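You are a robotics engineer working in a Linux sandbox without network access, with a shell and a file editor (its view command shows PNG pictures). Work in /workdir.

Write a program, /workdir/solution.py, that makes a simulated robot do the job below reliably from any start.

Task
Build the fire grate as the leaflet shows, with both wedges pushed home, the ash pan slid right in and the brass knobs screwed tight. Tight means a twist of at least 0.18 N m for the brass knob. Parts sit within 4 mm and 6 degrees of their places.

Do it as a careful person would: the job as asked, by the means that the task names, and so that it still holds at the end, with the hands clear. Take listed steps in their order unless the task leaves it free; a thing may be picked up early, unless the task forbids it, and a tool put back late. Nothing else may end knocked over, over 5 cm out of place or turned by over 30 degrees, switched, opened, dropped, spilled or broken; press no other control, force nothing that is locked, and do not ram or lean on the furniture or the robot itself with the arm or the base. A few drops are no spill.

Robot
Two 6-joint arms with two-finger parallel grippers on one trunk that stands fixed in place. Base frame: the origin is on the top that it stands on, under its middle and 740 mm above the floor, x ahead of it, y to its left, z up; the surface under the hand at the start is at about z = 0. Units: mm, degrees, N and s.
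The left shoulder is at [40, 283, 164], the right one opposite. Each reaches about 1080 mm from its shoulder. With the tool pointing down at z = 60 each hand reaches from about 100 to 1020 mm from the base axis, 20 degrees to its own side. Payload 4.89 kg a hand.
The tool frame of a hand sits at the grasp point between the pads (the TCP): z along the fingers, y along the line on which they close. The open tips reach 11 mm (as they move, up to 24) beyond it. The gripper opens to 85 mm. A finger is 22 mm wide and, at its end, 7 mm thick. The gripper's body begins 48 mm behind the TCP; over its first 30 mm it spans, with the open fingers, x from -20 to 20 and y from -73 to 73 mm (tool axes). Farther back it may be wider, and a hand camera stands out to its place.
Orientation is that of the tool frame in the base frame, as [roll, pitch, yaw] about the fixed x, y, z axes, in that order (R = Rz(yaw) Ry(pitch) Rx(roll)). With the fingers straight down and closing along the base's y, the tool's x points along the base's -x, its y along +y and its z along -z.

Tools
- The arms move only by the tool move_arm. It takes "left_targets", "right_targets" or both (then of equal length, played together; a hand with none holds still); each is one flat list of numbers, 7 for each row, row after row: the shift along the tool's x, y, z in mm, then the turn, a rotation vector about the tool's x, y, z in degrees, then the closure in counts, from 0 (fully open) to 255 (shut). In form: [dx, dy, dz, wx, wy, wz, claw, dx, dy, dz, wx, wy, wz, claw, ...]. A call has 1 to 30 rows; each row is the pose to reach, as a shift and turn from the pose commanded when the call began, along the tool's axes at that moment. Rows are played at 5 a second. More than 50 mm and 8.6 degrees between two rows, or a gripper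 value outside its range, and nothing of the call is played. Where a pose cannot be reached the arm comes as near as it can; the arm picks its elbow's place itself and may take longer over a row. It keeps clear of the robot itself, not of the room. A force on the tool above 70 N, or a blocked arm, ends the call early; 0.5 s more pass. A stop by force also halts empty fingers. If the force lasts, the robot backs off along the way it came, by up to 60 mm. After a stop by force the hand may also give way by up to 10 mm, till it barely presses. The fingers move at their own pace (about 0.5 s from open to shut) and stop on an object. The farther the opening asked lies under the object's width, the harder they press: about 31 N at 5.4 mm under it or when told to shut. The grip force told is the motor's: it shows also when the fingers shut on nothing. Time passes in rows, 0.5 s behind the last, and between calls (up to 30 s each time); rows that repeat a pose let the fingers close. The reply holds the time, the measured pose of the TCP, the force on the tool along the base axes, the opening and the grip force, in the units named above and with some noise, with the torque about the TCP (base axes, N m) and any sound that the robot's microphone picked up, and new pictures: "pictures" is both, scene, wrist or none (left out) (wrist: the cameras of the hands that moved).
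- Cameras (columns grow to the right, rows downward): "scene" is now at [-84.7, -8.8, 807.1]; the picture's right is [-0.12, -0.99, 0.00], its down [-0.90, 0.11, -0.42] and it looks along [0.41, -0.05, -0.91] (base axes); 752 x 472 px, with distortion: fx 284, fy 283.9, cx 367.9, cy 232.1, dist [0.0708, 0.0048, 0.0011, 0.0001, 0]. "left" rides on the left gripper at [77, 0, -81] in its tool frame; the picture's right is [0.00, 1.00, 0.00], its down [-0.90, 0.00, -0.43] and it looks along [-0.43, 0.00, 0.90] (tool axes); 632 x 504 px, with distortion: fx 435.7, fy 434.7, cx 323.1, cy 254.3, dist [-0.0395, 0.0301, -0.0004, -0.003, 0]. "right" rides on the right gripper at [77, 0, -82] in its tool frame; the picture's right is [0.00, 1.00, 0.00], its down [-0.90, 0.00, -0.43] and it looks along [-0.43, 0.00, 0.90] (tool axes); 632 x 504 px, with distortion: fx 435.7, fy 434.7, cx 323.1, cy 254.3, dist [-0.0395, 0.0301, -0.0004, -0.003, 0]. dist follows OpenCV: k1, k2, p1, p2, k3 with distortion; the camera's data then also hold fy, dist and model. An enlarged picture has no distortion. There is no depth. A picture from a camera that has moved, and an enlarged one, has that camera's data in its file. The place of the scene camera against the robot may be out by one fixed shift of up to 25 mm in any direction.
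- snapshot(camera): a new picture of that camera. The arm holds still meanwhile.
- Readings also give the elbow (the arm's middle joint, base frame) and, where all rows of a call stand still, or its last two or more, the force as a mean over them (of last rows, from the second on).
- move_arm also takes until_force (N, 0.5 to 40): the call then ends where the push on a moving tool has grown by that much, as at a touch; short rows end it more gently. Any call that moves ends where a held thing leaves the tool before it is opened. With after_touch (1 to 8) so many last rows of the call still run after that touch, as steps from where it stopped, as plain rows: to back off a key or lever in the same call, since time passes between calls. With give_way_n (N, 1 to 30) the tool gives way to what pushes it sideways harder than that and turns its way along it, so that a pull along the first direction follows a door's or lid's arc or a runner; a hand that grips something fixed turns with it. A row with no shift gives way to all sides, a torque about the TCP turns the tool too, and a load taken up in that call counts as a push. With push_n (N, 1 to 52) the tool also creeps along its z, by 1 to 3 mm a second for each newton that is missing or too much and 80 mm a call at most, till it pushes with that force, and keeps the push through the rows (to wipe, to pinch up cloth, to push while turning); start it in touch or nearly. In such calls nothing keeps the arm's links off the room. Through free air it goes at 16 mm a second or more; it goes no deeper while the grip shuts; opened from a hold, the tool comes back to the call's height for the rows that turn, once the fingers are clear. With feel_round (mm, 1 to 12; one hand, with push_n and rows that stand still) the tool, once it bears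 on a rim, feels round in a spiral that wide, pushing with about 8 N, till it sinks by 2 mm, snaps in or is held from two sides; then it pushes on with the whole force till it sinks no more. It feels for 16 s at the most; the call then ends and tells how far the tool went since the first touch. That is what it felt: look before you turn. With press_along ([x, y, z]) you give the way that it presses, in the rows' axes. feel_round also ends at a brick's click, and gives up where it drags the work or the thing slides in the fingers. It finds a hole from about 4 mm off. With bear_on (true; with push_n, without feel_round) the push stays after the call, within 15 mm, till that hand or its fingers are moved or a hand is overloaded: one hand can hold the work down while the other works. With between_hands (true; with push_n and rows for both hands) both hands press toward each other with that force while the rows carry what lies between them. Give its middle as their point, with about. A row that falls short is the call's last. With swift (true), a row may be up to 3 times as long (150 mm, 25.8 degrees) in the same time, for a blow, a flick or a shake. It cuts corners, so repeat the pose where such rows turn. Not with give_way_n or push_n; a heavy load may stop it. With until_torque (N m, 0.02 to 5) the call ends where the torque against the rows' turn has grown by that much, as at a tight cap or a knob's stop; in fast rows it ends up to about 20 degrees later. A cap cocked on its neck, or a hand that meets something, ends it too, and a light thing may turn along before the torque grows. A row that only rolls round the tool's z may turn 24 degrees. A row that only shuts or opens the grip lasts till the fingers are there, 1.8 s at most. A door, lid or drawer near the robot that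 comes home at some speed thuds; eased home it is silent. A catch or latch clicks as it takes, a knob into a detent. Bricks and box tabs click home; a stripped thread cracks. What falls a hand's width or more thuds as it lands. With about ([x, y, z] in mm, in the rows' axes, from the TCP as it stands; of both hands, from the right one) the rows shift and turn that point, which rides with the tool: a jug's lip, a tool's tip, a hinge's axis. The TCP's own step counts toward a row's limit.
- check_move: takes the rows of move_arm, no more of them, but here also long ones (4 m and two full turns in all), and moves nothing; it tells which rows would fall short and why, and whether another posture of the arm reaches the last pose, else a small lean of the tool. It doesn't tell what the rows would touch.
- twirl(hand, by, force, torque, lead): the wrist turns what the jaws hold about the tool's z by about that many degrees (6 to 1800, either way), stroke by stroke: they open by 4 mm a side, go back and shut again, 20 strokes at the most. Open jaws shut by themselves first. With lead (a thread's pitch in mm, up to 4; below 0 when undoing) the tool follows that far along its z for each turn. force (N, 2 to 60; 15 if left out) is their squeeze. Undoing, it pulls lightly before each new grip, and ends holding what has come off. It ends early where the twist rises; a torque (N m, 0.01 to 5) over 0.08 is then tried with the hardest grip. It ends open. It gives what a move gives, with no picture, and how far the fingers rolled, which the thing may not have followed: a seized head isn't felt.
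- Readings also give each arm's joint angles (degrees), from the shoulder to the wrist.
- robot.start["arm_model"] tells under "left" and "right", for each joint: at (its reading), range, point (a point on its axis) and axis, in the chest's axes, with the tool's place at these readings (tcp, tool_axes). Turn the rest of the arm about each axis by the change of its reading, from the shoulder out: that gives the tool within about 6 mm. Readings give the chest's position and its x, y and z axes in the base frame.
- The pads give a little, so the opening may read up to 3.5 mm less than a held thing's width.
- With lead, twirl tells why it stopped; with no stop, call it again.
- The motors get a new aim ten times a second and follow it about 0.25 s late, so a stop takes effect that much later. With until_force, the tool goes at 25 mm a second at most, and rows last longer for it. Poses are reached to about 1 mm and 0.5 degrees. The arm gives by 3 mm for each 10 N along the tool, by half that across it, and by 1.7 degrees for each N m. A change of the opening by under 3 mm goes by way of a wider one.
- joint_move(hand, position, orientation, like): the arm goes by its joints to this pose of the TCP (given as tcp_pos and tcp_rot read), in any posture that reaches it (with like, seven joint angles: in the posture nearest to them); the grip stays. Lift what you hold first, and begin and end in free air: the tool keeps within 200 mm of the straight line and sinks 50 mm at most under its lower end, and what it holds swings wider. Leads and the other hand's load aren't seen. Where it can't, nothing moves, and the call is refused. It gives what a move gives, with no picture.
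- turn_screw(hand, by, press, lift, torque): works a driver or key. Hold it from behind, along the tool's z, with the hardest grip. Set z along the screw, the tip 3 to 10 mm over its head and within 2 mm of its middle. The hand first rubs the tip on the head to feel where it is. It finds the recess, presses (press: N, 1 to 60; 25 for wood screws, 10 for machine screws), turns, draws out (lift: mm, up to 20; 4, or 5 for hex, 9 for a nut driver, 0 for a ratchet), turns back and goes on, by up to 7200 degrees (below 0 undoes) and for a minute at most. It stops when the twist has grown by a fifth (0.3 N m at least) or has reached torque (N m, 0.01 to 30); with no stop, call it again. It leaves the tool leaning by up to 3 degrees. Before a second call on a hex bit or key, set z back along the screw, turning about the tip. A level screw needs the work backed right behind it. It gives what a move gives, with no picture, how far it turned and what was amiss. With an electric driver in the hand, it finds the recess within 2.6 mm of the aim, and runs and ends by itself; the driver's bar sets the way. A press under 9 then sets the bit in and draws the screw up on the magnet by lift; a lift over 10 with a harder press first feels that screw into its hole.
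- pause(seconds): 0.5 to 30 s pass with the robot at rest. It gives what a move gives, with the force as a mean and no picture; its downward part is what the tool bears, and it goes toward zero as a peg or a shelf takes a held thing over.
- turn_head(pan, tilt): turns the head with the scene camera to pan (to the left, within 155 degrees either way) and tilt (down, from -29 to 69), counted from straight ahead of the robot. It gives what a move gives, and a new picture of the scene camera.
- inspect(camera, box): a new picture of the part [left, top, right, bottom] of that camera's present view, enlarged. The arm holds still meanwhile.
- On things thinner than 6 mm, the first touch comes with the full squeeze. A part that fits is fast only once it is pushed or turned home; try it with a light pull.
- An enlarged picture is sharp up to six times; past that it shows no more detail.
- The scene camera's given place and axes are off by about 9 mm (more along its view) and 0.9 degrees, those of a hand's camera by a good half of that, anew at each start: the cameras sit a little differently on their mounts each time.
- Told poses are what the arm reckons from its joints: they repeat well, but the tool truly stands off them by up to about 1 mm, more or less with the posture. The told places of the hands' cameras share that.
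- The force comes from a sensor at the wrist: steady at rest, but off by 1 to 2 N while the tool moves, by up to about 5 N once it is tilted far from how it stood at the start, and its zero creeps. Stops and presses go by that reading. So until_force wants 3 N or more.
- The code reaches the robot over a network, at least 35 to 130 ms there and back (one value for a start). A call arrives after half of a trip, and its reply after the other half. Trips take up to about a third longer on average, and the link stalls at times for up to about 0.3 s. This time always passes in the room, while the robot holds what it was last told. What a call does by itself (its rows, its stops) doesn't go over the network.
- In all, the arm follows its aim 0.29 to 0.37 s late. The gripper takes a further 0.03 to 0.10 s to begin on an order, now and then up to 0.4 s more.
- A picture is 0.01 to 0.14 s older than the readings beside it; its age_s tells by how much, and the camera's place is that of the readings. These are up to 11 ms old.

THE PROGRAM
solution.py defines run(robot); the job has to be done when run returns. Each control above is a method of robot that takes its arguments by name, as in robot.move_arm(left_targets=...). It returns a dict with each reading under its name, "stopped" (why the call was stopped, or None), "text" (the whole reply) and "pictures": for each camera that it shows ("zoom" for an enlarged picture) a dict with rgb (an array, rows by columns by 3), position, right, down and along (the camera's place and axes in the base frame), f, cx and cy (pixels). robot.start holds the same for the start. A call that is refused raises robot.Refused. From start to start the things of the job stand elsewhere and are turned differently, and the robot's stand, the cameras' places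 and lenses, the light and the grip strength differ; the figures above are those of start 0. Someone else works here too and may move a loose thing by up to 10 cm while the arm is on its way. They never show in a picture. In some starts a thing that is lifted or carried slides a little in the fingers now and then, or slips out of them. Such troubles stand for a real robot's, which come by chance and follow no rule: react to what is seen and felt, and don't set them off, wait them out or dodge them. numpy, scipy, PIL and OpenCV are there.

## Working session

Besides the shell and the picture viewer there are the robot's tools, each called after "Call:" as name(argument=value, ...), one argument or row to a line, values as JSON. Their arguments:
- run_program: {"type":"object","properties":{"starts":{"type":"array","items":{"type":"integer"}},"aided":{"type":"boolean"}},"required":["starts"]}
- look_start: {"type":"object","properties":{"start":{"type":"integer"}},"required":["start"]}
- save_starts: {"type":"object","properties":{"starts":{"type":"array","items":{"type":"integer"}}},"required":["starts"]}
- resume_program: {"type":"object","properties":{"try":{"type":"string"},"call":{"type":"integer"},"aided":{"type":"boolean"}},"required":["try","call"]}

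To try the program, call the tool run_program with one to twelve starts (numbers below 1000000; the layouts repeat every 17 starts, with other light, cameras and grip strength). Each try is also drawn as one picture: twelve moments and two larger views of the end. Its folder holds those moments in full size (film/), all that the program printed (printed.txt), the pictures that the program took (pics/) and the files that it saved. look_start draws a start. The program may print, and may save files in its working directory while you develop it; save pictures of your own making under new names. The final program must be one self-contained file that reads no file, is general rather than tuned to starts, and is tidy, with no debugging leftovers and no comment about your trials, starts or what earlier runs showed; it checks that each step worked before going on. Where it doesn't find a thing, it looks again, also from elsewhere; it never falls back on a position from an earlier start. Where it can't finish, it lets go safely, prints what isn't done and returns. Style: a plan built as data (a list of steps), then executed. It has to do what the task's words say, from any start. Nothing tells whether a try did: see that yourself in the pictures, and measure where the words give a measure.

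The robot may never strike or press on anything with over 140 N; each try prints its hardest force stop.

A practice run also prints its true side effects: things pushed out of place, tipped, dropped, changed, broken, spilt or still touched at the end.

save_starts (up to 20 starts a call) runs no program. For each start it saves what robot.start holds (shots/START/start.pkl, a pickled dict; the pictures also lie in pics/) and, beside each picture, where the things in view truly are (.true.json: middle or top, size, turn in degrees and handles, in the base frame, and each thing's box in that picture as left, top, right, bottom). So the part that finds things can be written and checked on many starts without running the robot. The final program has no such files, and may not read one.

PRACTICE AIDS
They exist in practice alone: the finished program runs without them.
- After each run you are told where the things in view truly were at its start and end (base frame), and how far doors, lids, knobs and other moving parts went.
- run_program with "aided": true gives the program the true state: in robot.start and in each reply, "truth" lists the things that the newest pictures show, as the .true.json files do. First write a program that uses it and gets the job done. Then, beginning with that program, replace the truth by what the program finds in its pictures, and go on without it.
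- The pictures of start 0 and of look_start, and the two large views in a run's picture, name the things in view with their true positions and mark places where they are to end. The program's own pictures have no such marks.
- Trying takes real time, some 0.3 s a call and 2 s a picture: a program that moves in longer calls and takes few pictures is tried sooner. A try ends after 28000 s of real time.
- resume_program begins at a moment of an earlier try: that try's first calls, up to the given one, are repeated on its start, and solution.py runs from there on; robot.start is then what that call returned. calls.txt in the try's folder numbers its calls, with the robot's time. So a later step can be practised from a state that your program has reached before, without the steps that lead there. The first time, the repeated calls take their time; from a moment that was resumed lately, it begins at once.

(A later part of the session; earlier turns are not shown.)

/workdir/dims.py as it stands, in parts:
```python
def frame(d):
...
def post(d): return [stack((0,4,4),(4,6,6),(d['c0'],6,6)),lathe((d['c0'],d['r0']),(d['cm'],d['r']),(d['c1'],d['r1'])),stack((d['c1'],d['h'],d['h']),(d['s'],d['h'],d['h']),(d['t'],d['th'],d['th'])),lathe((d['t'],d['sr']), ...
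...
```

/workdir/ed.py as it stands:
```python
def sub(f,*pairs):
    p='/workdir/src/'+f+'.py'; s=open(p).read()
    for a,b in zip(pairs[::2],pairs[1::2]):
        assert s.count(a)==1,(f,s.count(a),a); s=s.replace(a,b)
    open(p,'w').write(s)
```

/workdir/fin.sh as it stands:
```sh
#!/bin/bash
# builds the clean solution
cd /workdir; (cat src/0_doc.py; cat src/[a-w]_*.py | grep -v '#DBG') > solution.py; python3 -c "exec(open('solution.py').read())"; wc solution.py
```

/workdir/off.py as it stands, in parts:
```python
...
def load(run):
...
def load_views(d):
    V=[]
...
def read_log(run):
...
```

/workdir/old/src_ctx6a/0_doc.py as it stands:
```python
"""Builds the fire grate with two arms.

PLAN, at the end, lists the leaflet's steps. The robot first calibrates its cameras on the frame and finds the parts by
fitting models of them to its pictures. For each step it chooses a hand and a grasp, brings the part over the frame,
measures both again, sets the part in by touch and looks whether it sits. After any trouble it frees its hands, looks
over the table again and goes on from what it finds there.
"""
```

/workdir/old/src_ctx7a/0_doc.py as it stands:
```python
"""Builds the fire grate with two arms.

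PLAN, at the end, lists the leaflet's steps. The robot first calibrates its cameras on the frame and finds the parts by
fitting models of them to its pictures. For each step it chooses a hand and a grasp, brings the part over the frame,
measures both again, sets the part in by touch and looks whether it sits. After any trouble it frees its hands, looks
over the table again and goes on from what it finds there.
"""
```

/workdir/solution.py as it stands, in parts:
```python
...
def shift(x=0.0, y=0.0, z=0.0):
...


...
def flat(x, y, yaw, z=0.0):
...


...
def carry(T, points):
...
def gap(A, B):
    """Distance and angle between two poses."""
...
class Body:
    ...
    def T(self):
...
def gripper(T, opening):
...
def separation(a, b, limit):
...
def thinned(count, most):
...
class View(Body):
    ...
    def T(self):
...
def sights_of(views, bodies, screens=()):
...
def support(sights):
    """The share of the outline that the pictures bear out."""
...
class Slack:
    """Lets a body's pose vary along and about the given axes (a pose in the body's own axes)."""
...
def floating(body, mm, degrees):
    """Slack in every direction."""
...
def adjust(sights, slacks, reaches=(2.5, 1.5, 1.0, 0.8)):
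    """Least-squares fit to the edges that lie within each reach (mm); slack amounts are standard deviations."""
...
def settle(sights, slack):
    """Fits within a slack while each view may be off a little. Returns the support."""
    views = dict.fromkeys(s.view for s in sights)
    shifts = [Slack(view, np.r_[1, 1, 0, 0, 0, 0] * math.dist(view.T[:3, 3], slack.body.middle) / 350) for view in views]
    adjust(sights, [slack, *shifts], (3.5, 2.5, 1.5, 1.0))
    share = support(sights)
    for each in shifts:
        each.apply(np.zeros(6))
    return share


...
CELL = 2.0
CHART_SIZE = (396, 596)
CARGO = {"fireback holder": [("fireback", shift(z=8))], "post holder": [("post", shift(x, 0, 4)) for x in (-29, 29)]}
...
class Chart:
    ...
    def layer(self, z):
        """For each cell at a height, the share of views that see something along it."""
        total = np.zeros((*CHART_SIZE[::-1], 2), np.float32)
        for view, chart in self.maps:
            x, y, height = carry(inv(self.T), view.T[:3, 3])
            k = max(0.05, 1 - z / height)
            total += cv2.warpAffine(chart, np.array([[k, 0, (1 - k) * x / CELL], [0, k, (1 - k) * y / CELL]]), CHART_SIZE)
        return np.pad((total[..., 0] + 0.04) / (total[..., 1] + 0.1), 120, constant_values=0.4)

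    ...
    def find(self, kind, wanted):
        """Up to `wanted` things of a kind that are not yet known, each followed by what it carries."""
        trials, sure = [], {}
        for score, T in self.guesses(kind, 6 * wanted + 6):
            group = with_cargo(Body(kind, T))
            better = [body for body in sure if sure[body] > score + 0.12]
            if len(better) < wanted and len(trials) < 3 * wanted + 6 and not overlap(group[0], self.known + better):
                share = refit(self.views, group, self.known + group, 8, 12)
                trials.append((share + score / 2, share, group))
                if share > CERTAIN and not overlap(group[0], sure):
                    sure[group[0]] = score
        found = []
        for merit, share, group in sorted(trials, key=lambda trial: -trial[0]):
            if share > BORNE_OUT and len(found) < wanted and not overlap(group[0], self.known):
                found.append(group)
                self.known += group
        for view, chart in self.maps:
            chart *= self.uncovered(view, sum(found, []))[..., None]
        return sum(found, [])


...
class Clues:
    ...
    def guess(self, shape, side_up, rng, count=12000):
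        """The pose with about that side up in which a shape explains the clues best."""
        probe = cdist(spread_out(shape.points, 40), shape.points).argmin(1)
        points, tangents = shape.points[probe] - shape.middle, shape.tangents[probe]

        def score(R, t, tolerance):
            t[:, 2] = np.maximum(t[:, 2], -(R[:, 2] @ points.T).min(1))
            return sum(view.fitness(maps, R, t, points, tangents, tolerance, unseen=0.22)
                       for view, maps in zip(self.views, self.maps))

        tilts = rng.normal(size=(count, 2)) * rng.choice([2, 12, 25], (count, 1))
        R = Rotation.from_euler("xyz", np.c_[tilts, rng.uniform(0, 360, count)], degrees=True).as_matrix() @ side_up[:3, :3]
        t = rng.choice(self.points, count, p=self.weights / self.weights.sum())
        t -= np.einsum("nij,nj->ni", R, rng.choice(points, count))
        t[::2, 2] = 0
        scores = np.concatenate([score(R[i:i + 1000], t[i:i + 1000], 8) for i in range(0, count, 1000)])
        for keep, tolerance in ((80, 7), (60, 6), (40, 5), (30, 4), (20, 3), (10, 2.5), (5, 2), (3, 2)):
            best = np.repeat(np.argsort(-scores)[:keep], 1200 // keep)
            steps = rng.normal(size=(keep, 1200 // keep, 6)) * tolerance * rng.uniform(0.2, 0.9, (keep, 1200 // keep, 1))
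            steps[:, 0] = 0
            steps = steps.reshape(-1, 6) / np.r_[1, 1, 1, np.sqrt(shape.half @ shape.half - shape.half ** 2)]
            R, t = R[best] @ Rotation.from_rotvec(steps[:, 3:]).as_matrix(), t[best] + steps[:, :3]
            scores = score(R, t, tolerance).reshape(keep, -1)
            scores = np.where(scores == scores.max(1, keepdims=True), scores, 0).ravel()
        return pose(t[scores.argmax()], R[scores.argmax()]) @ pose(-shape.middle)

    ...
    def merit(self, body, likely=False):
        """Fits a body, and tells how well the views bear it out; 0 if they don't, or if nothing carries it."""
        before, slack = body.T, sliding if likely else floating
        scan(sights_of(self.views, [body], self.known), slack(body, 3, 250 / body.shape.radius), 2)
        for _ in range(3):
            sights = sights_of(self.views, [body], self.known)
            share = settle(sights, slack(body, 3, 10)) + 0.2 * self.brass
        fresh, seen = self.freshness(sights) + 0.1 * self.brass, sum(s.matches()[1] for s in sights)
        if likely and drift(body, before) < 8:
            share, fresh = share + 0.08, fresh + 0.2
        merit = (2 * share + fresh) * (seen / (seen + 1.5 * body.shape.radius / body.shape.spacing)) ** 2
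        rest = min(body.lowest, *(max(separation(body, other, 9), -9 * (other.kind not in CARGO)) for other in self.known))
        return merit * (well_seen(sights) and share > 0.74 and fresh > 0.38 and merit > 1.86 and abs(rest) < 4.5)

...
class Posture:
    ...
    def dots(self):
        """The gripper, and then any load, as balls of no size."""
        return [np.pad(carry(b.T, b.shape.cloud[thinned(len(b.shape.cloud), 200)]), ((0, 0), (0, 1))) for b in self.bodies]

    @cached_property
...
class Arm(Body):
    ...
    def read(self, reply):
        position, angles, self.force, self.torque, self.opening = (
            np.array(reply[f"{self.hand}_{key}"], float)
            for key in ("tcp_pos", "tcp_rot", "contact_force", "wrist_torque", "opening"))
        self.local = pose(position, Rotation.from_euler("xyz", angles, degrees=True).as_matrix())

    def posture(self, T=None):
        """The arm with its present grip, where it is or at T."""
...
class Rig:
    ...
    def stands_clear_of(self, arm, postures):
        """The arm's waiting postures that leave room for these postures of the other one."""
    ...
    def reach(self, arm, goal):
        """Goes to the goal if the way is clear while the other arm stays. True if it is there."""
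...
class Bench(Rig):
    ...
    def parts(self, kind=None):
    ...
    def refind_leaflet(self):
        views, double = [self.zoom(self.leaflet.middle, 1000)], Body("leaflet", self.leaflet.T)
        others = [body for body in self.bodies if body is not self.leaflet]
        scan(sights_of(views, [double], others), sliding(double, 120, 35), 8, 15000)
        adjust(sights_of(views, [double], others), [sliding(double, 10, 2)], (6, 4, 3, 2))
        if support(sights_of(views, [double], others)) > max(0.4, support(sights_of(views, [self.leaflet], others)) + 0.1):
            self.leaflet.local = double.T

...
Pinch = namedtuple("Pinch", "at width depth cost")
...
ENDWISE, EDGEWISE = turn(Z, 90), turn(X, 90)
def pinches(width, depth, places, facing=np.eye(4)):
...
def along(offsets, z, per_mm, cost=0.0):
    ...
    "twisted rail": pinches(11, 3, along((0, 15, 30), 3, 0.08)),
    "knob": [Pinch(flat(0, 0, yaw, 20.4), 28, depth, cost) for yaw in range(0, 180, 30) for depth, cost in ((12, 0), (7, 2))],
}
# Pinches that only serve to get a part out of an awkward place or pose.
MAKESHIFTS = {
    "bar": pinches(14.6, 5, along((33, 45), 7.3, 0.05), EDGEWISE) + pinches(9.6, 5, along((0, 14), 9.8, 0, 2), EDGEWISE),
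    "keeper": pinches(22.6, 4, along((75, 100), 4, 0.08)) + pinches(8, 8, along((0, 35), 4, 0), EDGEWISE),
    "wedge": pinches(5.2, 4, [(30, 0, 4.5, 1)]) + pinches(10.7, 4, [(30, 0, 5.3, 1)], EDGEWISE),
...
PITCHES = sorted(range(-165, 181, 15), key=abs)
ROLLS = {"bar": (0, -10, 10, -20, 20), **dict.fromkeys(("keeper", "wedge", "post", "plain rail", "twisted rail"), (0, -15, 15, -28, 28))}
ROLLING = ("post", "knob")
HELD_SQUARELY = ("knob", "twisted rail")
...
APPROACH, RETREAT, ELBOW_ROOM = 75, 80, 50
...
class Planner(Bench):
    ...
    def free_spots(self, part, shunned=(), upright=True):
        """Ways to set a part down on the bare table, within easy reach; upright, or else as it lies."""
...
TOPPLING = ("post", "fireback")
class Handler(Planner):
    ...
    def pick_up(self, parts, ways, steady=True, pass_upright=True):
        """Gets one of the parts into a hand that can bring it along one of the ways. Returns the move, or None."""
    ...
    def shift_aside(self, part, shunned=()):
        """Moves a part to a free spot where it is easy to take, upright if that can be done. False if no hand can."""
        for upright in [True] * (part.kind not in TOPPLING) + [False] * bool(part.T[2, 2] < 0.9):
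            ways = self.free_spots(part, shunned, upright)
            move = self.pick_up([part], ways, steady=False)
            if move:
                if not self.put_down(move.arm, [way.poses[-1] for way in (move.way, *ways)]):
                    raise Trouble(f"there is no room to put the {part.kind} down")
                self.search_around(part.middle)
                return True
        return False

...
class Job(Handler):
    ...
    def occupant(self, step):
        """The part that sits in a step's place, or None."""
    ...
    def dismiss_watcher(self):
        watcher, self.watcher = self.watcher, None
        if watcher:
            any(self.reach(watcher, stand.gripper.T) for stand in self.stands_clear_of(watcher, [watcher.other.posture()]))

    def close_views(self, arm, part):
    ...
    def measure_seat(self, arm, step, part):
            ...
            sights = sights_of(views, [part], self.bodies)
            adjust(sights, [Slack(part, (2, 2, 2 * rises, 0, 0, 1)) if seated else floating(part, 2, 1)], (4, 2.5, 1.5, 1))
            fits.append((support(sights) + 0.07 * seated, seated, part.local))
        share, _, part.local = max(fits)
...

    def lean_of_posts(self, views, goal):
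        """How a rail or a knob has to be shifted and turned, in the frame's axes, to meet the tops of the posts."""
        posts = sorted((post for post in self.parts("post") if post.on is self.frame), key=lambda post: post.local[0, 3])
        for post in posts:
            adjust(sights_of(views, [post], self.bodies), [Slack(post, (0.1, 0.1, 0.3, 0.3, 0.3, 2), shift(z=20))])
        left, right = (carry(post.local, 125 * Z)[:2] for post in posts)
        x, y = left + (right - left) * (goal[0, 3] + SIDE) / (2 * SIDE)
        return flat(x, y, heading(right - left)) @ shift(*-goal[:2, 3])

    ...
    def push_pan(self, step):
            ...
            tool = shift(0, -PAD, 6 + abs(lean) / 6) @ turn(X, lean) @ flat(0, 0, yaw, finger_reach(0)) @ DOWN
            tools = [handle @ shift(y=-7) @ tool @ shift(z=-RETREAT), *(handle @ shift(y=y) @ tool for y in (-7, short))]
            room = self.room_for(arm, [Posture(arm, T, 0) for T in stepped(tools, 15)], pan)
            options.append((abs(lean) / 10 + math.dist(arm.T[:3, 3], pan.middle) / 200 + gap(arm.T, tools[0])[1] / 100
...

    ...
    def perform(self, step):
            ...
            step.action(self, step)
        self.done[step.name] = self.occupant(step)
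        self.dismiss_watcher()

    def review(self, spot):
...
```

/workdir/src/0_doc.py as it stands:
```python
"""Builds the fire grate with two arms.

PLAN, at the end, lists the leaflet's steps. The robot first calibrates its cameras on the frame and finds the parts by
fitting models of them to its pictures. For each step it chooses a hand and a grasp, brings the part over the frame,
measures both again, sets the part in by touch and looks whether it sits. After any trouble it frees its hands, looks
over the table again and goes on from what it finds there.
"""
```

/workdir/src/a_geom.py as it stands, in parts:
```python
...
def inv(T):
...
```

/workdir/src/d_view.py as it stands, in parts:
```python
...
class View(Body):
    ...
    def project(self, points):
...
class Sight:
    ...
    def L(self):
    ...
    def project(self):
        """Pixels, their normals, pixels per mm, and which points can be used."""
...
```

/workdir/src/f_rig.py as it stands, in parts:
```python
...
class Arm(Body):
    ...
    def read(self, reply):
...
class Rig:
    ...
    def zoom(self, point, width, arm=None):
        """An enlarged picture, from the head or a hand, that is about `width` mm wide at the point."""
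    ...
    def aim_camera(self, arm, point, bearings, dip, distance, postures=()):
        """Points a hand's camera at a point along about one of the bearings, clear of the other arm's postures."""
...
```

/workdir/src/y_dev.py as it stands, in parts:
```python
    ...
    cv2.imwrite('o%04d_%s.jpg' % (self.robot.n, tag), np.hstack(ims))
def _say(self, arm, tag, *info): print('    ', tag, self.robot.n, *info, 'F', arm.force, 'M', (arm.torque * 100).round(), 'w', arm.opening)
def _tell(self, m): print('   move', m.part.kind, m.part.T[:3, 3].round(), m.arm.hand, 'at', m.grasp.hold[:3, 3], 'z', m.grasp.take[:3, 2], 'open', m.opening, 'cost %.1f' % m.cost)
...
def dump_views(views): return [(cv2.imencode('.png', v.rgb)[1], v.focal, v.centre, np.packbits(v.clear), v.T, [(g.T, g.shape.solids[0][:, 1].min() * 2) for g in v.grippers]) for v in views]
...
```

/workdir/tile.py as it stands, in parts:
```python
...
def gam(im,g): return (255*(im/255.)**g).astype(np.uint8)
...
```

```bash
cd /workdir; cat > t66.py <<'E'
from ed import sub
sub('d_view',
"""    views = dict.fromkeys(s.view for s in sights)
    shifts = [Slack(view, np.r_[1, 1, 0, 0, 0, 0] * math.dist(view.T[:3, 3], slack.body.middle) / 350) for view in views]
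""","""    shifts = [Slack(view, np.r_[1, 1, 0, 0, 0, 0] * math.dist(view.T[:3, 3], slack.body.middle) / 350)
              for view in dict.fromkeys(s.view for s in sights)]
""")
sub('e_find',
"""            total += cv2.warpAffine(chart, np.array([[k, 0, (1 - k) * x / CELL], [0, k, (1 - k) * y / CELL]]), CHART_SIZE)
""","""            toward_camera = np.array([[k, 0, (1 - k) * x / CELL], [0, k, (1 - k) * y / CELL]])
            total += cv2.warpAffine(chart, toward_camera, CHART_SIZE)
""",
"""        tilts = rng.normal(size=(count, 2)) * rng.choice([2, 12, 25], (count, 1))
        R = Rotation.from_euler("xyz", np.c_[tilts, rng.uniform(0, 360, count)], degrees=True).as_matrix() @ side_up[:3, :3]
""","""        angles = np.c_[rng.normal(size=(count, 2)) * rng.choice([2, 12, 25], (count, 1)), rng.uniform(0, 360, count)]
        R = Rotation.from_euler("xyz", angles, degrees=True).as_matrix() @ side_up[:3, :3]
""",
"""            best = np.repeat(np.argsort(-scores)[:keep], 1200 // keep)
            steps = rng.normal(size=(keep, 1200 // keep, 6)) * tolerance * rng.uniform(0.2, 0.9, (keep, 1200 // keep, 1))
""","""            each = 1200 // keep
            best = np.repeat(np.argsort(-scores)[:keep], each)
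            steps = rng.normal(size=(keep, each, 6)) * tolerance * rng.uniform(0.2, 0.9, (keep, each, 1))
""",
"""        rest = min(body.lowest, *(max(separation(body, other, 9), -9 * (other.kind not in CARGO)) for other in self.known))
""","""        gaps = [max(separation(body, other, 9), 0 if other.kind in CARGO else -9) for other in self.known]
        rest = min(body.lowest, *gaps)
""",
"        for merit, share, group in sorted(trials","        for _, share, group in sorted(trials")
sub('f_rig',
"""        return [np.pad(carry(b.T, b.shape.cloud[thinned(len(b.shape.cloud), 200)]), ((0, 0), (0, 1))) for b in self.bodies]
""","""        return [np.pad(carry(body.T, body.shape.cloud[thinned(len(body.shape.cloud), 200)]), ((0, 0), (0, 1)))
                for body in self.bodies]
""",
"""        position, angles, self.force, self.torque, self.opening = (
            np.array(reply[f"{self.hand}_{key}"], float)
            for key in ("tcp_pos", "tcp_rot", "contact_force", "wrist_torque", "opening"))
""","""        position, angles, self.force, self.opening = (
            np.array(reply[f"{self.hand}_{key}"], float) for key in ("tcp_pos", "tcp_rot", "contact_force", "opening"))
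""")
sub('y_dev',"(arm.torque * 100).round()","(np.array(self.robot.last[arm.hand + '_wrist_torque']) * 100).round()")
sub('g_survey',
"""        if support(sights_of(views, [double], others)) > max(0.4, support(sights_of(views, [self.leaflet], others)) + 0.1):
""","""        before, after = (support(sights_of(views, [body], others)) for body in (self.leaflet, double))
        if after > max(0.4, before + 0.1):
""")
sub('h_plan',
"""    "knob": [Pinch(flat(0, 0, yaw, 20.4), 28, depth, cost) for yaw in range(0, 180, 30) for depth, cost in ((12, 0), (7, 2))],
""","""    "knob": [Pinch(flat(0, 0, yaw, 20.4), 28, depth, cost)
             for yaw in range(0, 180, 30) for depth, cost in ((12, 0), (7, 2))],
""",
"""    "bar": pinches(14.6, 5, along((33, 45), 7.3, 0.05), EDGEWISE) + pinches(9.6, 5, along((0, 14), 9.8, 0, 2), EDGEWISE),
""","""    "bar": (pinches(14.6, 5, along((33, 45), 7.3, 0.05), EDGEWISE)
            + pinches(9.6, 5, along((0, 14), 9.8, 0, 2), EDGEWISE)),
""",
"""ROLLS = {"bar": (0, -10, 10, -20, 20), **dict""","""ROLLS = {"bar": (0, -10, 10, -20, 20),
         **dict""")
sub('i_hands',
"""        for upright in [True] * (part.kind not in TOPPLING) + [False] * bool(part.T[2, 2] < 0.9):
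            ways = self.free_spots(part, shunned, upright)
            move = self.pick_up([part], ways, steady=False)
""","""        for upright, allowed in ((True, part.kind not in TOPPLING), (False, part.T[2, 2] < 0.9)):
            ways = self.free_spots(part, shunned, upright) if allowed else []
            move = ways and self.pick_up([part], ways, steady=False)
""")
sub('j_job',
"""        if watcher:
            any(self.reach(watcher, stand.gripper.T) for stand in self.stands_clear_of(watcher, [watcher.other.posture()]))
""","""        for stand in self.stands_clear_of(watcher, [watcher.other.posture()]) if watcher else ():
            if self.reach(watcher, stand.gripper.T):
                break
""",
"""            adjust(sights, [Slack(part, (2, 2, 2 * rises, 0, 0, 1)) if seated else floating(part, 2, 1)], (4, 2.5, 1.5, 1))
""","""            slack = Slack(part, (2, 2, 2 * rises, 0, 0, 1)) if seated else floating(part, 2, 1)
            adjust(sights, [slack], (4, 2.5, 1.5, 1))
""",
"""        posts = sorted((post for post in self.parts("post") if post.on is self.frame), key=lambda post: post.local[0, 3])
""","""        posts = [post for post in self.parts("post") if post.on is self.frame]
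""",
"""        left, right = (carry(post.local, 125 * Z)[:2] for post in posts)
""","""        left, right = sorted((carry(post.local, 125 * Z)[:2] for post in posts), key=lambda top: top[0])
""",
"""            tools = [handle @ shift(y=-7) @ tool @ shift(z=-RETREAT), *(handle @ shift(y=y) @ tool for y in (-7, short))]
""","""            tools = [handle @ shift(y=y) @ tool @ shift(z=-back) for y, back in ((-7, RETREAT), (-7, 0), (short, 0))]
""",
"""        self.done[step.name] = self.occupant(step)
        self.dismiss_watcher()
""","""        part = self.done[step.name] = self.occupant(step)
        print(f"{step.name}: {gap(part.T, self.frame.T @ step.goal)[0]:.1f} mm from its place")
        self.dismiss_watcher()
""")
E
python t66.py; ./fin.sh;  awk 'length>120{print FILENAME":"FNR": "length": "$0}' solution.py; head -5 runs/022_start68/calls.txt; ls start0/pics; ls runs | tr '\n' ' ' | cut -c1-900; grep -h -A14 "CK 08" runs/022_start68/printed.txt | cut -c1-150
```

```text
  2232  13837 113521 solution.py
1 2.1 s move_arm
2 3.9 s move_arm
3 4.0 s inspect
4 8.3 s move_arm
5 8.4 s snapshot
000_left.json
000_left.png
000_right.json
000_right.png
000_scene.json
000_scene.png
002_start12 003_start12 004_start12 005_start12 006_start0 006_start4 006_start6 006_start7 007_start6 008_start6 009_start1 010_start1 010_start10 010_start12 010_start14 010_start2 010_start3 010_start5 010_start7 011_start12 012_start12 013_start12 014_start12 015_start0 015_start14 015_start3 015_start4 016_start4 017_start0 017_start13 017_start6 017_start8 018_start13 019_start11 019_start15 019_start16 019_start18 019_start19 019_start21 019_start22 019_start25 019_start27 019_start29 019_start7 019_start9 020_start34 020_start35 020_start36 020_start37 020_start38 020_start40 020_start41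 020_start43 020_start45 020_start47 020_start48 020_start50 021_start51 021_start52 021_start55 021_start56 021_start57 021_start59 021_start61 021_start63 021_start64 021_start66 022_start68 022_start69 022_start70 022_start71 022_start72 022_start73 022_start74 022_start75 022_start76 022_start
CK 08 left wedge in call 224 t 462.3 cpu 61
   move wedge [ 394. -343.    0.] right at [ 3.1  0.  28.1] z [-0.3  0.  -1. ] open 27.4 cost 3.0
     look 226 0.96 [-0.1 -0.2  0.   0.   0.  -0.5]
     down 228 [ 0.1  0.2  0.7  0.1  0.2 -0.2] F [ 0.5 -1.9 -1.3] M [22.  7.  1.] w 26.7
     lifted 230 F [ 1.1 -2.2 -2.4] M [23. 13. -1.] w 13.9
     frame [ 0.5 -0.1  0.3 -0.  -0.  -0. ] [0.88, 0.95, 0.93] [-0.9 -0.2  0.2] [-0.9 -0.2 -0.6]
     grip 236 [0.93, 0.89] [-0.4  0.1  0.   0.  -0.7 -0.3]
     crept 249 13.0 12.7 False F [ 1.  -5.  -1.6] M [38. 12. -2.] w 13.9
     frame [-0.5  0.  -0.2  0.  -0.   0. ] [0.96, 0.91, 0.95] [-0.5 -0.   0.3] [-0.3 -0.2 -0.5]
     seat 255 [0.92, 1.02] [ 3.   0.2  0.  -0.  -0.  -0.9]
CK 09 left wedge home call 257 t 514.2 cpu 63
   move wedge [ 362. -129.   66.] right at [-2.   0.  27.6] z [ 0.  0. -1.] open 35.4 cost 1.4
     frame [ 0.1  0.1 -0.2  0.   0.  -0. ] [0.95, 0.95, 0.96] [-0.6  0.1  0.3] [-0.5 -0.3 -0.5]
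     seat 263 [0.88, 0.95] [ 2.8  0.1  0.  -0.  -0.  -0.9]
CK 10 right wedge in call 265 t 529.3 cpu 63
```

View /workdir/runs/022_start69/film.png

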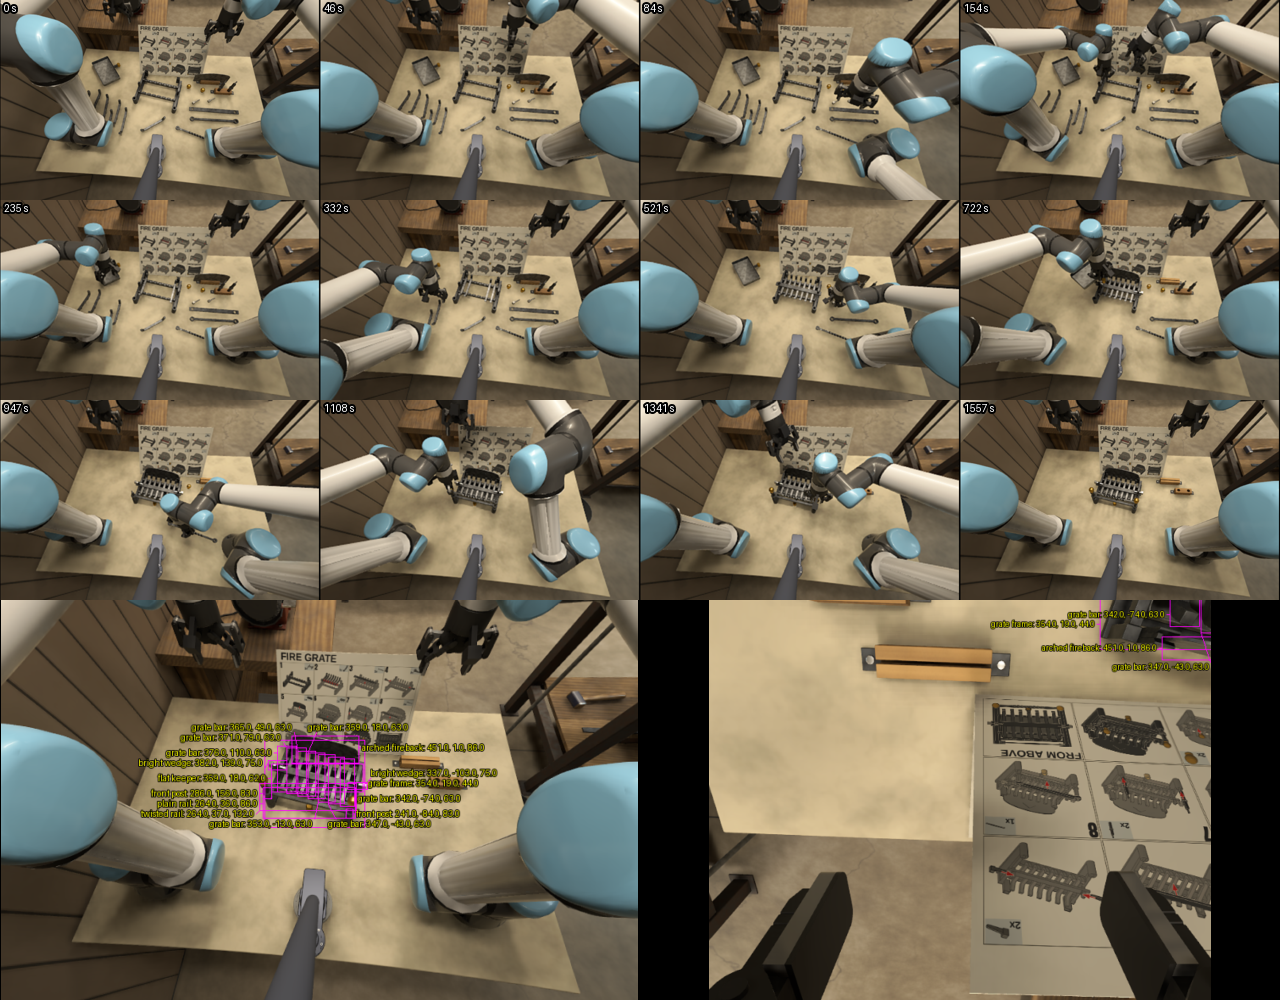

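```bash
cd /workdir; ls v | tr '\n' ' ' | cut -c1-1500; grep -l -i "leaflet\|above" t*.py src/x*.py; cat src/x8.py | head -30
```

```text
a.jpg a.png a.txt b.jpg b.png b.txt drop2.jpg drop4.jpg drop5.jpg drop7.jpg drop8.jpg l1.txt l1_old.txt l2.txt l2_old.txt m0.png m1.png m2.png m3.png m4.png s2.txt st.txt 
t44.py
t49.py
t55.py
t57.py
t64.py
t65.py
t66.py
t_find.py
src/x2.py
def experiment(job):
    rng = np.random.default_rng(0); out = []
    for a in job.arms: job.park(a)
    for a in job.arms:
        job.set_jaws(a, 30)
        for n in range(260):
            cx, cy = [(60, 420), (60, -420), (0, 0)][n % 3]
            ang = math.radians(rng.uniform(-100, 100) if cy == 0 else rng.uniform(-30, 100) * -np.sign(cy)); d = np.array([math.cos(ang), math.sin(ang), 0])
            R = turn(Z, math.degrees(ang) + rng.uniform(-70, 70)) @ turn(Y, rng.choice([0, 0, 15, 30, 45])) @ turn(Z, rng.uniform(0, 360)) @ DOWN
            z = rng.choice([28, 28, 60, 100])
            P = [pose(np.array([cx, cy, z]) + r * d) @ R for r in np.arange(320, 60, -12.)]
            P = [T for T in P if a.kinematics.joints(T) is not None]
            if len(P) < 6: continue
            c0, c1 = a.kinematics.polar(a.aim), a.kinematics.polar(P[0])
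            P = [a.kinematics.from_polar(c) for c in np.linspace(c0, c1, 9)[1:-1]] + P
            rows = [float(v) for T in P for v in (*untwist(inv(a.aim) @ T), 165)]
            try: text = job.robot.r.check_move(**{a.hand + '_targets': rows})['text']
            except Exception as e: text = 'REFUSED ' + str(e)
            out.append((a.hand, P, a.other.T, text))
        job.set_jaws(a, OPEN)
    pickle.dump(out, open('probes.pkl', 'wb'))
    for o in out[:6]: print(o[3][:420])
```

```bash
cd /workdir; cat mk.sh; cat > src/x12.py <<'E'
def experiment(job):
    out = []; arm = job.arms[1]
    for y, s in ((-155, 48), (-52, 48), (-155, 215), (-52, 215), (-155, 130)):
        p = carry(job.leaflet.T, (-2 + s * 0.4926, y, s * 0.870))
        if job.aim_camera(arm, p, [0], 45, 270):
            for dy, w in ((0, 150), (-25, 70), (25, 70)):
                out.append(((y, s, dy, w), dump_views([job.zoom(p + dy * Y, w, arm)])))
    pickle.dump((job.leaflet.T, out), open('leaf.pkl', 'wb')); print(len(out))
E
./mk.sh runs/022_start69/ck00.pkl 0 src/x12.py; grep "CK 00" runs/022_start69/printed.txt
```

```text
#!/bin/bash
# usage: mk.sh [checkpoint|-] [last step] [extra file]
cd /workdir; R=None; [ -n "$1" ] && [ "$1" != - ] && R="'/workdir/$1'"
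(cat src/[a-w]_*.py src/y_dev.py $3; echo "RESUME, LAST = $R, ${2:-99}") > solution.py; python3 -c "exec(open('solution.py').read())"
CK 00 bar 1 call 50 t 104.7 cpu 24
```

Call:
resume_program(
  try="022_start69",
  call=50,
  aided=true,
)

```text
start 69: the program ran to its end; ended at 118 s after 20 calls; force stops 0; side effects: none; picture: runs/023_start69/film.png
truly, at the start (base frame, mm): grate frame middle [354.0, 19.0, 44.0], turned -101.0 degrees; grate bar middle [251.0, 471.0, 20.0], turned 163.0 degrees; grate bar middle [261.0, 396.0, 20.0], turned -7.0 degrees; grate bar middle [232.0, 329.0, 20.0], turned 3.0 degrees; grate bar middle [134.0, 288.0, 20.0], turned -3.0 degrees; grate bar middle [200.0, 252.0, 20.0], turned -3.0 degrees; grate bar middle [154.0, 204.0, 20.0], turned -3.0 degrees; grate bar middle [146.0, 30.0, 20.0], turned 124.0 degrees; flat keeper middle [265.0, -320.0, 4.0], turned -90.0 degrees; bright wedge middle [317.0, -221.0, 9.0], turned 125.0 degrees; front post middle [395.0, -356.0, 69.0], turned -90.0 degrees; bright wedge middle [336.0, -316.0, 9.0], turned 124.0 degrees; front post middle [395.0, -414.0, 69.0], turned -90.0 degrees; plain rail middle [205.0, -315.0, 6.0], turned 92.0 degrees; twisted rail middle [105.0, -226.0, 6.0], turned -107.0 degrees; arched fireback middle [465.0, -310.0, 54.0], turned -90.0 degrees
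truly, at the end (base frame, mm): grate frame middle [354.0, 19.0, 44.0], turned -101.0 degrees; grate bar middle [251.0, 471.0, 20.0], turned 163.0 degrees; grate bar middle [261.0, 396.0, 20.0], turned -7.0 degrees; grate bar middle [232.0, 329.0, 20.0], turned 3.0 degrees; grate bar middle [134.0, 288.0, 20.0], turned -3.0 degrees; grate bar middle [200.0, 252.0, 20.0], turned -3.0 degrees; grate bar middle [154.0, 204.0, 20.0], turned -3.0 degrees; grate bar middle [146.0, 30.0, 20.0], turned 124.0 degrees; flat keeper middle [265.0, -320.0, 4.0], turned -90.0 degrees; bright wedge middle [317.0, -221.0, 9.0], turned 125.0 degrees; front post middle [395.0, -356.0, 69.0], turned -90.0 degrees; bright wedge middle [336.0, -316.0, 9.0], turned 124.0 degrees; front post middle [395.0, -414.0, 69.0], turned -90.0 degrees; plain rail middle [205.0, -315.0, 6.0], turned 92.0 degrees; twisted rail middle [105.0, -226.0, 6.0], turned -107.0 degrees; arched fireback middle [465.0, -310.0, 54.0], turned -90.0 degrees
```

```bash
cd /workdir; ./fin.sh; cat > t69.py <<'E'
from off import *
LT,out=pickle.load(open('runs/023_start69/leaf.pkl','rb'))
def rect(v,y,s,w=110,h=88,k=8):
    o=carry(LT,(-2+s*.4926,y,s*.870)); ex=-LT[:3,1]; ey=-LT[:3,:3]@(.4926,0,.870)
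    P=np.array([o+a*w/2*ex+b*h/2*ey for a,b in((-1,-1),(1,-1),(1,1),(-1,1))])
    H=cv2.getPerspectiveTransform(np.float32(v.project(P)),np.float32([(0,0),(w*k,0),(w*k,h*k),(0,h*k)]))
    return cv2.warpPerspective(v.rgb,H,(w*k,h*k),flags=cv2.INTER_CUBIC)
if __name__=='__main__':
    for (y,s,dy,w),d in out:
        if dy==0: cv2.imwrite(f'v/leaf_{-y}_{s}.png',gam(rect(load_views(d)[0],y,s)[...,::-1],.7))
E
python t69.py; ls v/leaf*
```

```text
  2232  13837 113521 solution.py
v/leaf_155_130.png
v/leaf_155_215.png
v/leaf_155_48.png
v/leaf_52_215.png
v/leaf_52_48.png
```

View /workdir/v/leaf_155_48.png

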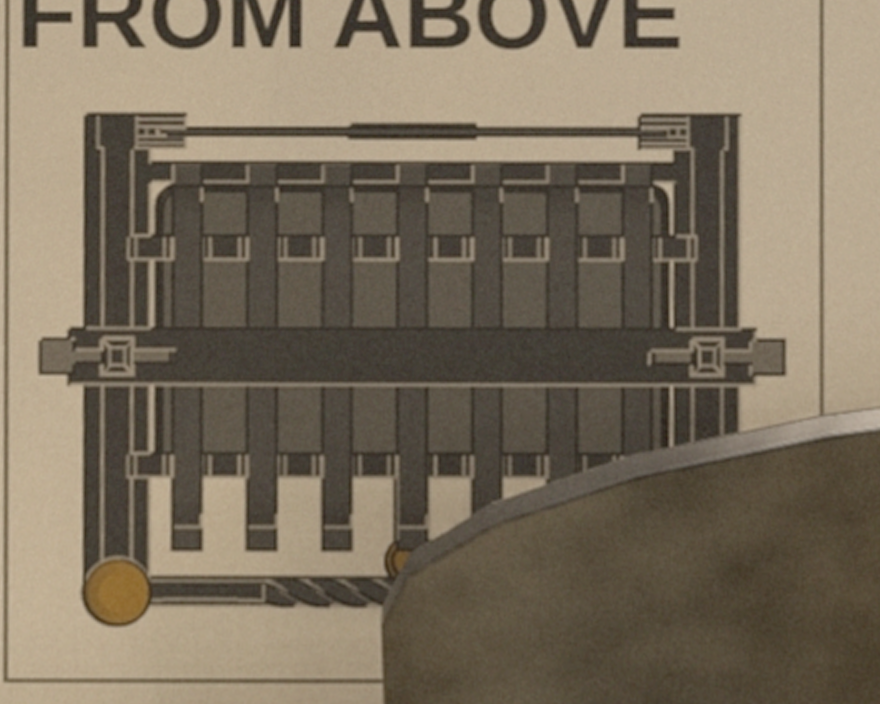

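View /workdir/v/leaf_155_215.png

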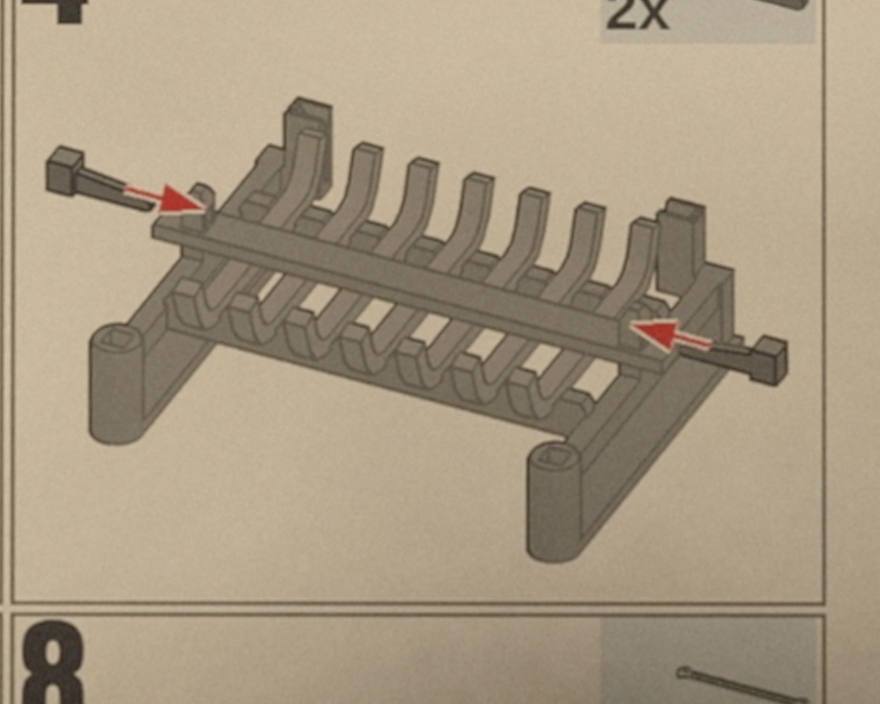

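```bash
cd /workdir; cat > t70.py <<'E'
from off import *
from collections import defaultdict
S=defaultdict(list)
for d in sorted(glob.glob('runs/02[012]_start*')):
    run=d.split('/')[1]; L=read_log(run); N=max(L); seen={}
    for n in range(N-22,N+1):
        tr=L[n][2].get('truth') or []
        for t in tr: seen[(t['name'],tuple(np.round(np.array(t['middle'])/25)))]=t
    if run.endswith('68'): print(list(seen.values())[0])
    f=[t for (k,_),t in seen.items() if k=='grate frame']
    if not f or 'built' not in open(d+'/printed.txt').read(): continue
    key=[k for k in f[0] if 'turn' in k][0]
    F=flat(*f[0]['middle'][:2],f[0][key])
    for (k,_),t in seen.items():
        p=carry(inv(F),t['middle']); p[0]=abs(p[0])
        if k=='grate bar': p[0]-=31*round(p[0]/31)
        S[k+(run[:3] if 'wedge' in k else '')].append([*p,(t.get(key,0)-f[0][key]+45)%90-45])
for k,v in S.items(): v=np.array(v); print(k,len(v),'mean',v.mean(0),'sd',v.std(0),'min',v.min(0),'max',v.max(0))
E
python t70.py
```

```text
Traceback (most recent call last):
  File "/workdir/t70.py", line 8, in <module>
    for t in tr: seen[(t['name'],tuple(np.round(np.array(t['middle'])/25)))]=t
                                                         ~^^^^^^^^^^
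KeyError: 'middle'
```

```bash
cd /workdir; python - <<'E'
from off import *
L=read_log('022_start68'); N=max(L)
for n in range(N,N-22,-1):
    tr=L[n][2].get('truth')
    if tr: print(n,len(tr),tr[0],sorted({t['name'] for t in tr})); break
E
```

```text
572 16 {'name': 'grate frame', 'centre': [371.0, 14.0, 44.0], 'size': [271.0, 211.0, 87.0], 'yaw': 89.0, 'tilt': 0, 'foot_top_z': [0.0, 87.0]} ['arched fireback', 'bright wedge', 'flat keeper', 'front post', 'grate bar', 'grate frame', 'plain rail', 'twisted rail']
```

```bash
cd /workdir; cat > t70.py <<'E'
from off import *
from collections import defaultdict
S=defaultdict(list); H=[]
for d in sorted(glob.glob('runs/02[012]_start*')):
    run=d.split('/')[1]; L=read_log(run); N=max(L); seen={}
    for n in range(N-22,N+1):
        tr=L[n][2].get('truth') or []
        for t in tr: seen[(t['name'],tuple(np.round(np.array(t['centre'])/25)))]=t
    f=[t for (k,_),t in seen.items() if k=='grate frame']
    if not f or 'built' not in open(d+'/printed.txt').read(): continue
    F=flat(*f[0]['centre'][:2],f[0]['yaw'])@shift(y=5.25)
    for (k,_),t in seen.items():
        p=carry(inv(F),t['centre']); p[0]=abs(p[0])
        if k=='grate bar': p[0]-=31*round(p[0]/31)
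        S[k+(run[:3] if 'wedge' in k else '')].append([*p,(t.get('yaw',0)-f[0]['yaw']+45)%90-45,t['tilt']])
    w=[t['centre'] for (k,_),t in seen.items() if 'wedge' in k]
    if len(w)==2: H.append((run[:3],round(math.dist(*w)/2,1)))
for k,v in S.items(): v=np.array(v); print(k,len(v),'mean',v.mean(0),'sd',v.std(0),'min',v.min(0),'max',v.max(0))
print(H)
E
python t70.py
```

```text
grate frame 22 mean [ 0.  -5.2 44.   0.   0. ] sd [0. 0. 0. 0. 0.] min [ 0.  -5.3 44.   0.   0. ] max [ 0.  -5.2 44.   0.   0. ]
grate bar 154 mean [ 0.3 -0.  63.  -0.   0. ] sd [0.4 0.6 0.  0.4 0. ] min [-0.9 -1.4 63.  -1.   0. ] max [ 1.2  1.4 63.   1.   0. ]
flat keeper 22 mean [ 0.5  0.  62.   0.   0. ] sd [0.4 0.5 0.  0.4 0. ] min [ 0.  -1.2 62.  -1.   0. ] max [ 1.5  0.8 62.   1.   0. ]
bright wedge020 24 mean [122.7   0.   75.   -0.1   0. ] sd [0.6 0.7 0.  0.4 0. ] min [121.3  -1.1  75.   -1.    0. ] max [124.    1.2  75.    1.    0. ]
front post 44 mean [122.  -97.1  83.   -3.4   0. ] sd [0.6 0.7 0.  0.6 0. ] min [120.6 -98.1  83.   -4.    0. ] max [123.5 -96.1  83.   -2.    0. ]
plain rail 22 mean [  0.4 -97.   86.    0.    0. ] sd [0.3 0.4 0.  0.2 0. ] min [  0.  -97.7  86.    0.    0. ] max [  1.4 -96.3  86.    1.    0. ]
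twisted rail 22 mean [  0.5 -97.  132.    0.    0. ] sd [0.4 0.4 0.  0.4 0. ] min [  0.  -97.7 132.   -1.    0. ] max [  1.4 -96.3 132.    1.    0. ]
arched fireback 22 mean [ 0.8 92.8 86.  -0.   0. ] sd [0.5 0.5 0.  0.2 0. ] min [ 0.  91.9 86.  -1.   0. ] max [ 1.6 93.8 86.   0.   0. ]
bright wedge022 20 mean [123.1  -0.   75.    0.    0. ] sd [0.6 1.  0.  0.6 0. ] min [122.1  -1.8  75.   -1.    0. ] max [124.3   1.3  75.    1.    0. ]
[('020', 123.0), ('020', 122.6), ('020', 123.0), ('020', 122.7), ('020', 123.0), ('020', 122.7), ('020', 122.2), ('020', 122.5), ('020', 123.0), ('020', 122.0), ('020', 122.7), ('020', 122.7), ('022', 123.0), ('022', 123.1), ('022', 123.0), ('022', 123.2), ('022', 123.4), ('022', 123.5), ('022', 122.8), ('022', 123.1), ('022', 123.1), ('022', 123.1)]
```

```bash
cd /workdir; python - <<'E'
from ed import sub
sub('j_job',"WEDGE_BITE = 2.9\n","# How far past the leaflet's place a wedge is pushed, so that its taper takes up most of the play in the lug.\nWEDGE_BITE = 2.6\n",
'"""Brings a wedge to where its taper takes up the play in the lug."""','"""Measures how deep a wedge is in, and pushes it to its depth."""')
E
./fin.sh; cp -r src old/src_final1; cp solution.py old/solution_final1.py; timeout 200 python3 sim.py 019_start19
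```

```text
  2233  13860 113628 solution.py
bar 1: 0.0 mm from its place
bar 7: 0.0 mm from its place
bar 2: 0.0 mm from its place
bar 6: 0.0 mm from its place
bar 3: 0.0 mm from its place
bar 5: 0.0 mm from its place
bar 4: 0.0 mm from its place
keeper: 0.0 mm from its place
left wedge in: 0.0 mm from its place
left wedge home: 0.0 mm from its place
right wedge in: 0.0 mm from its place
right wedge home: 0.0 mm from its place
fireback: 0.0 mm from its place
ash pan in: 0.0 mm from its place
ash pan home: 0.0 mm from its place
left post: 0.0 mm from its place
right post: 0.0 mm from its place
plain rail: 0.0 mm from its place
twisted rail: 0.0 mm from its place
left knob in: 0.0 mm from its place
left knob home: 0.0 mm from its place
right knob in: 0.0 mm from its place
right knob home: 0.0 mm from its place
019_start19 42s rows 2990 baL2 baL2 baL2 baL3 baL4 baL4 baL5 keR2 weR1 weL1 weR2 weR1 fiR1 paL1 poR2 poR1 plL4 twR4 twR2 knL1 knL1 knR1 knL1
```

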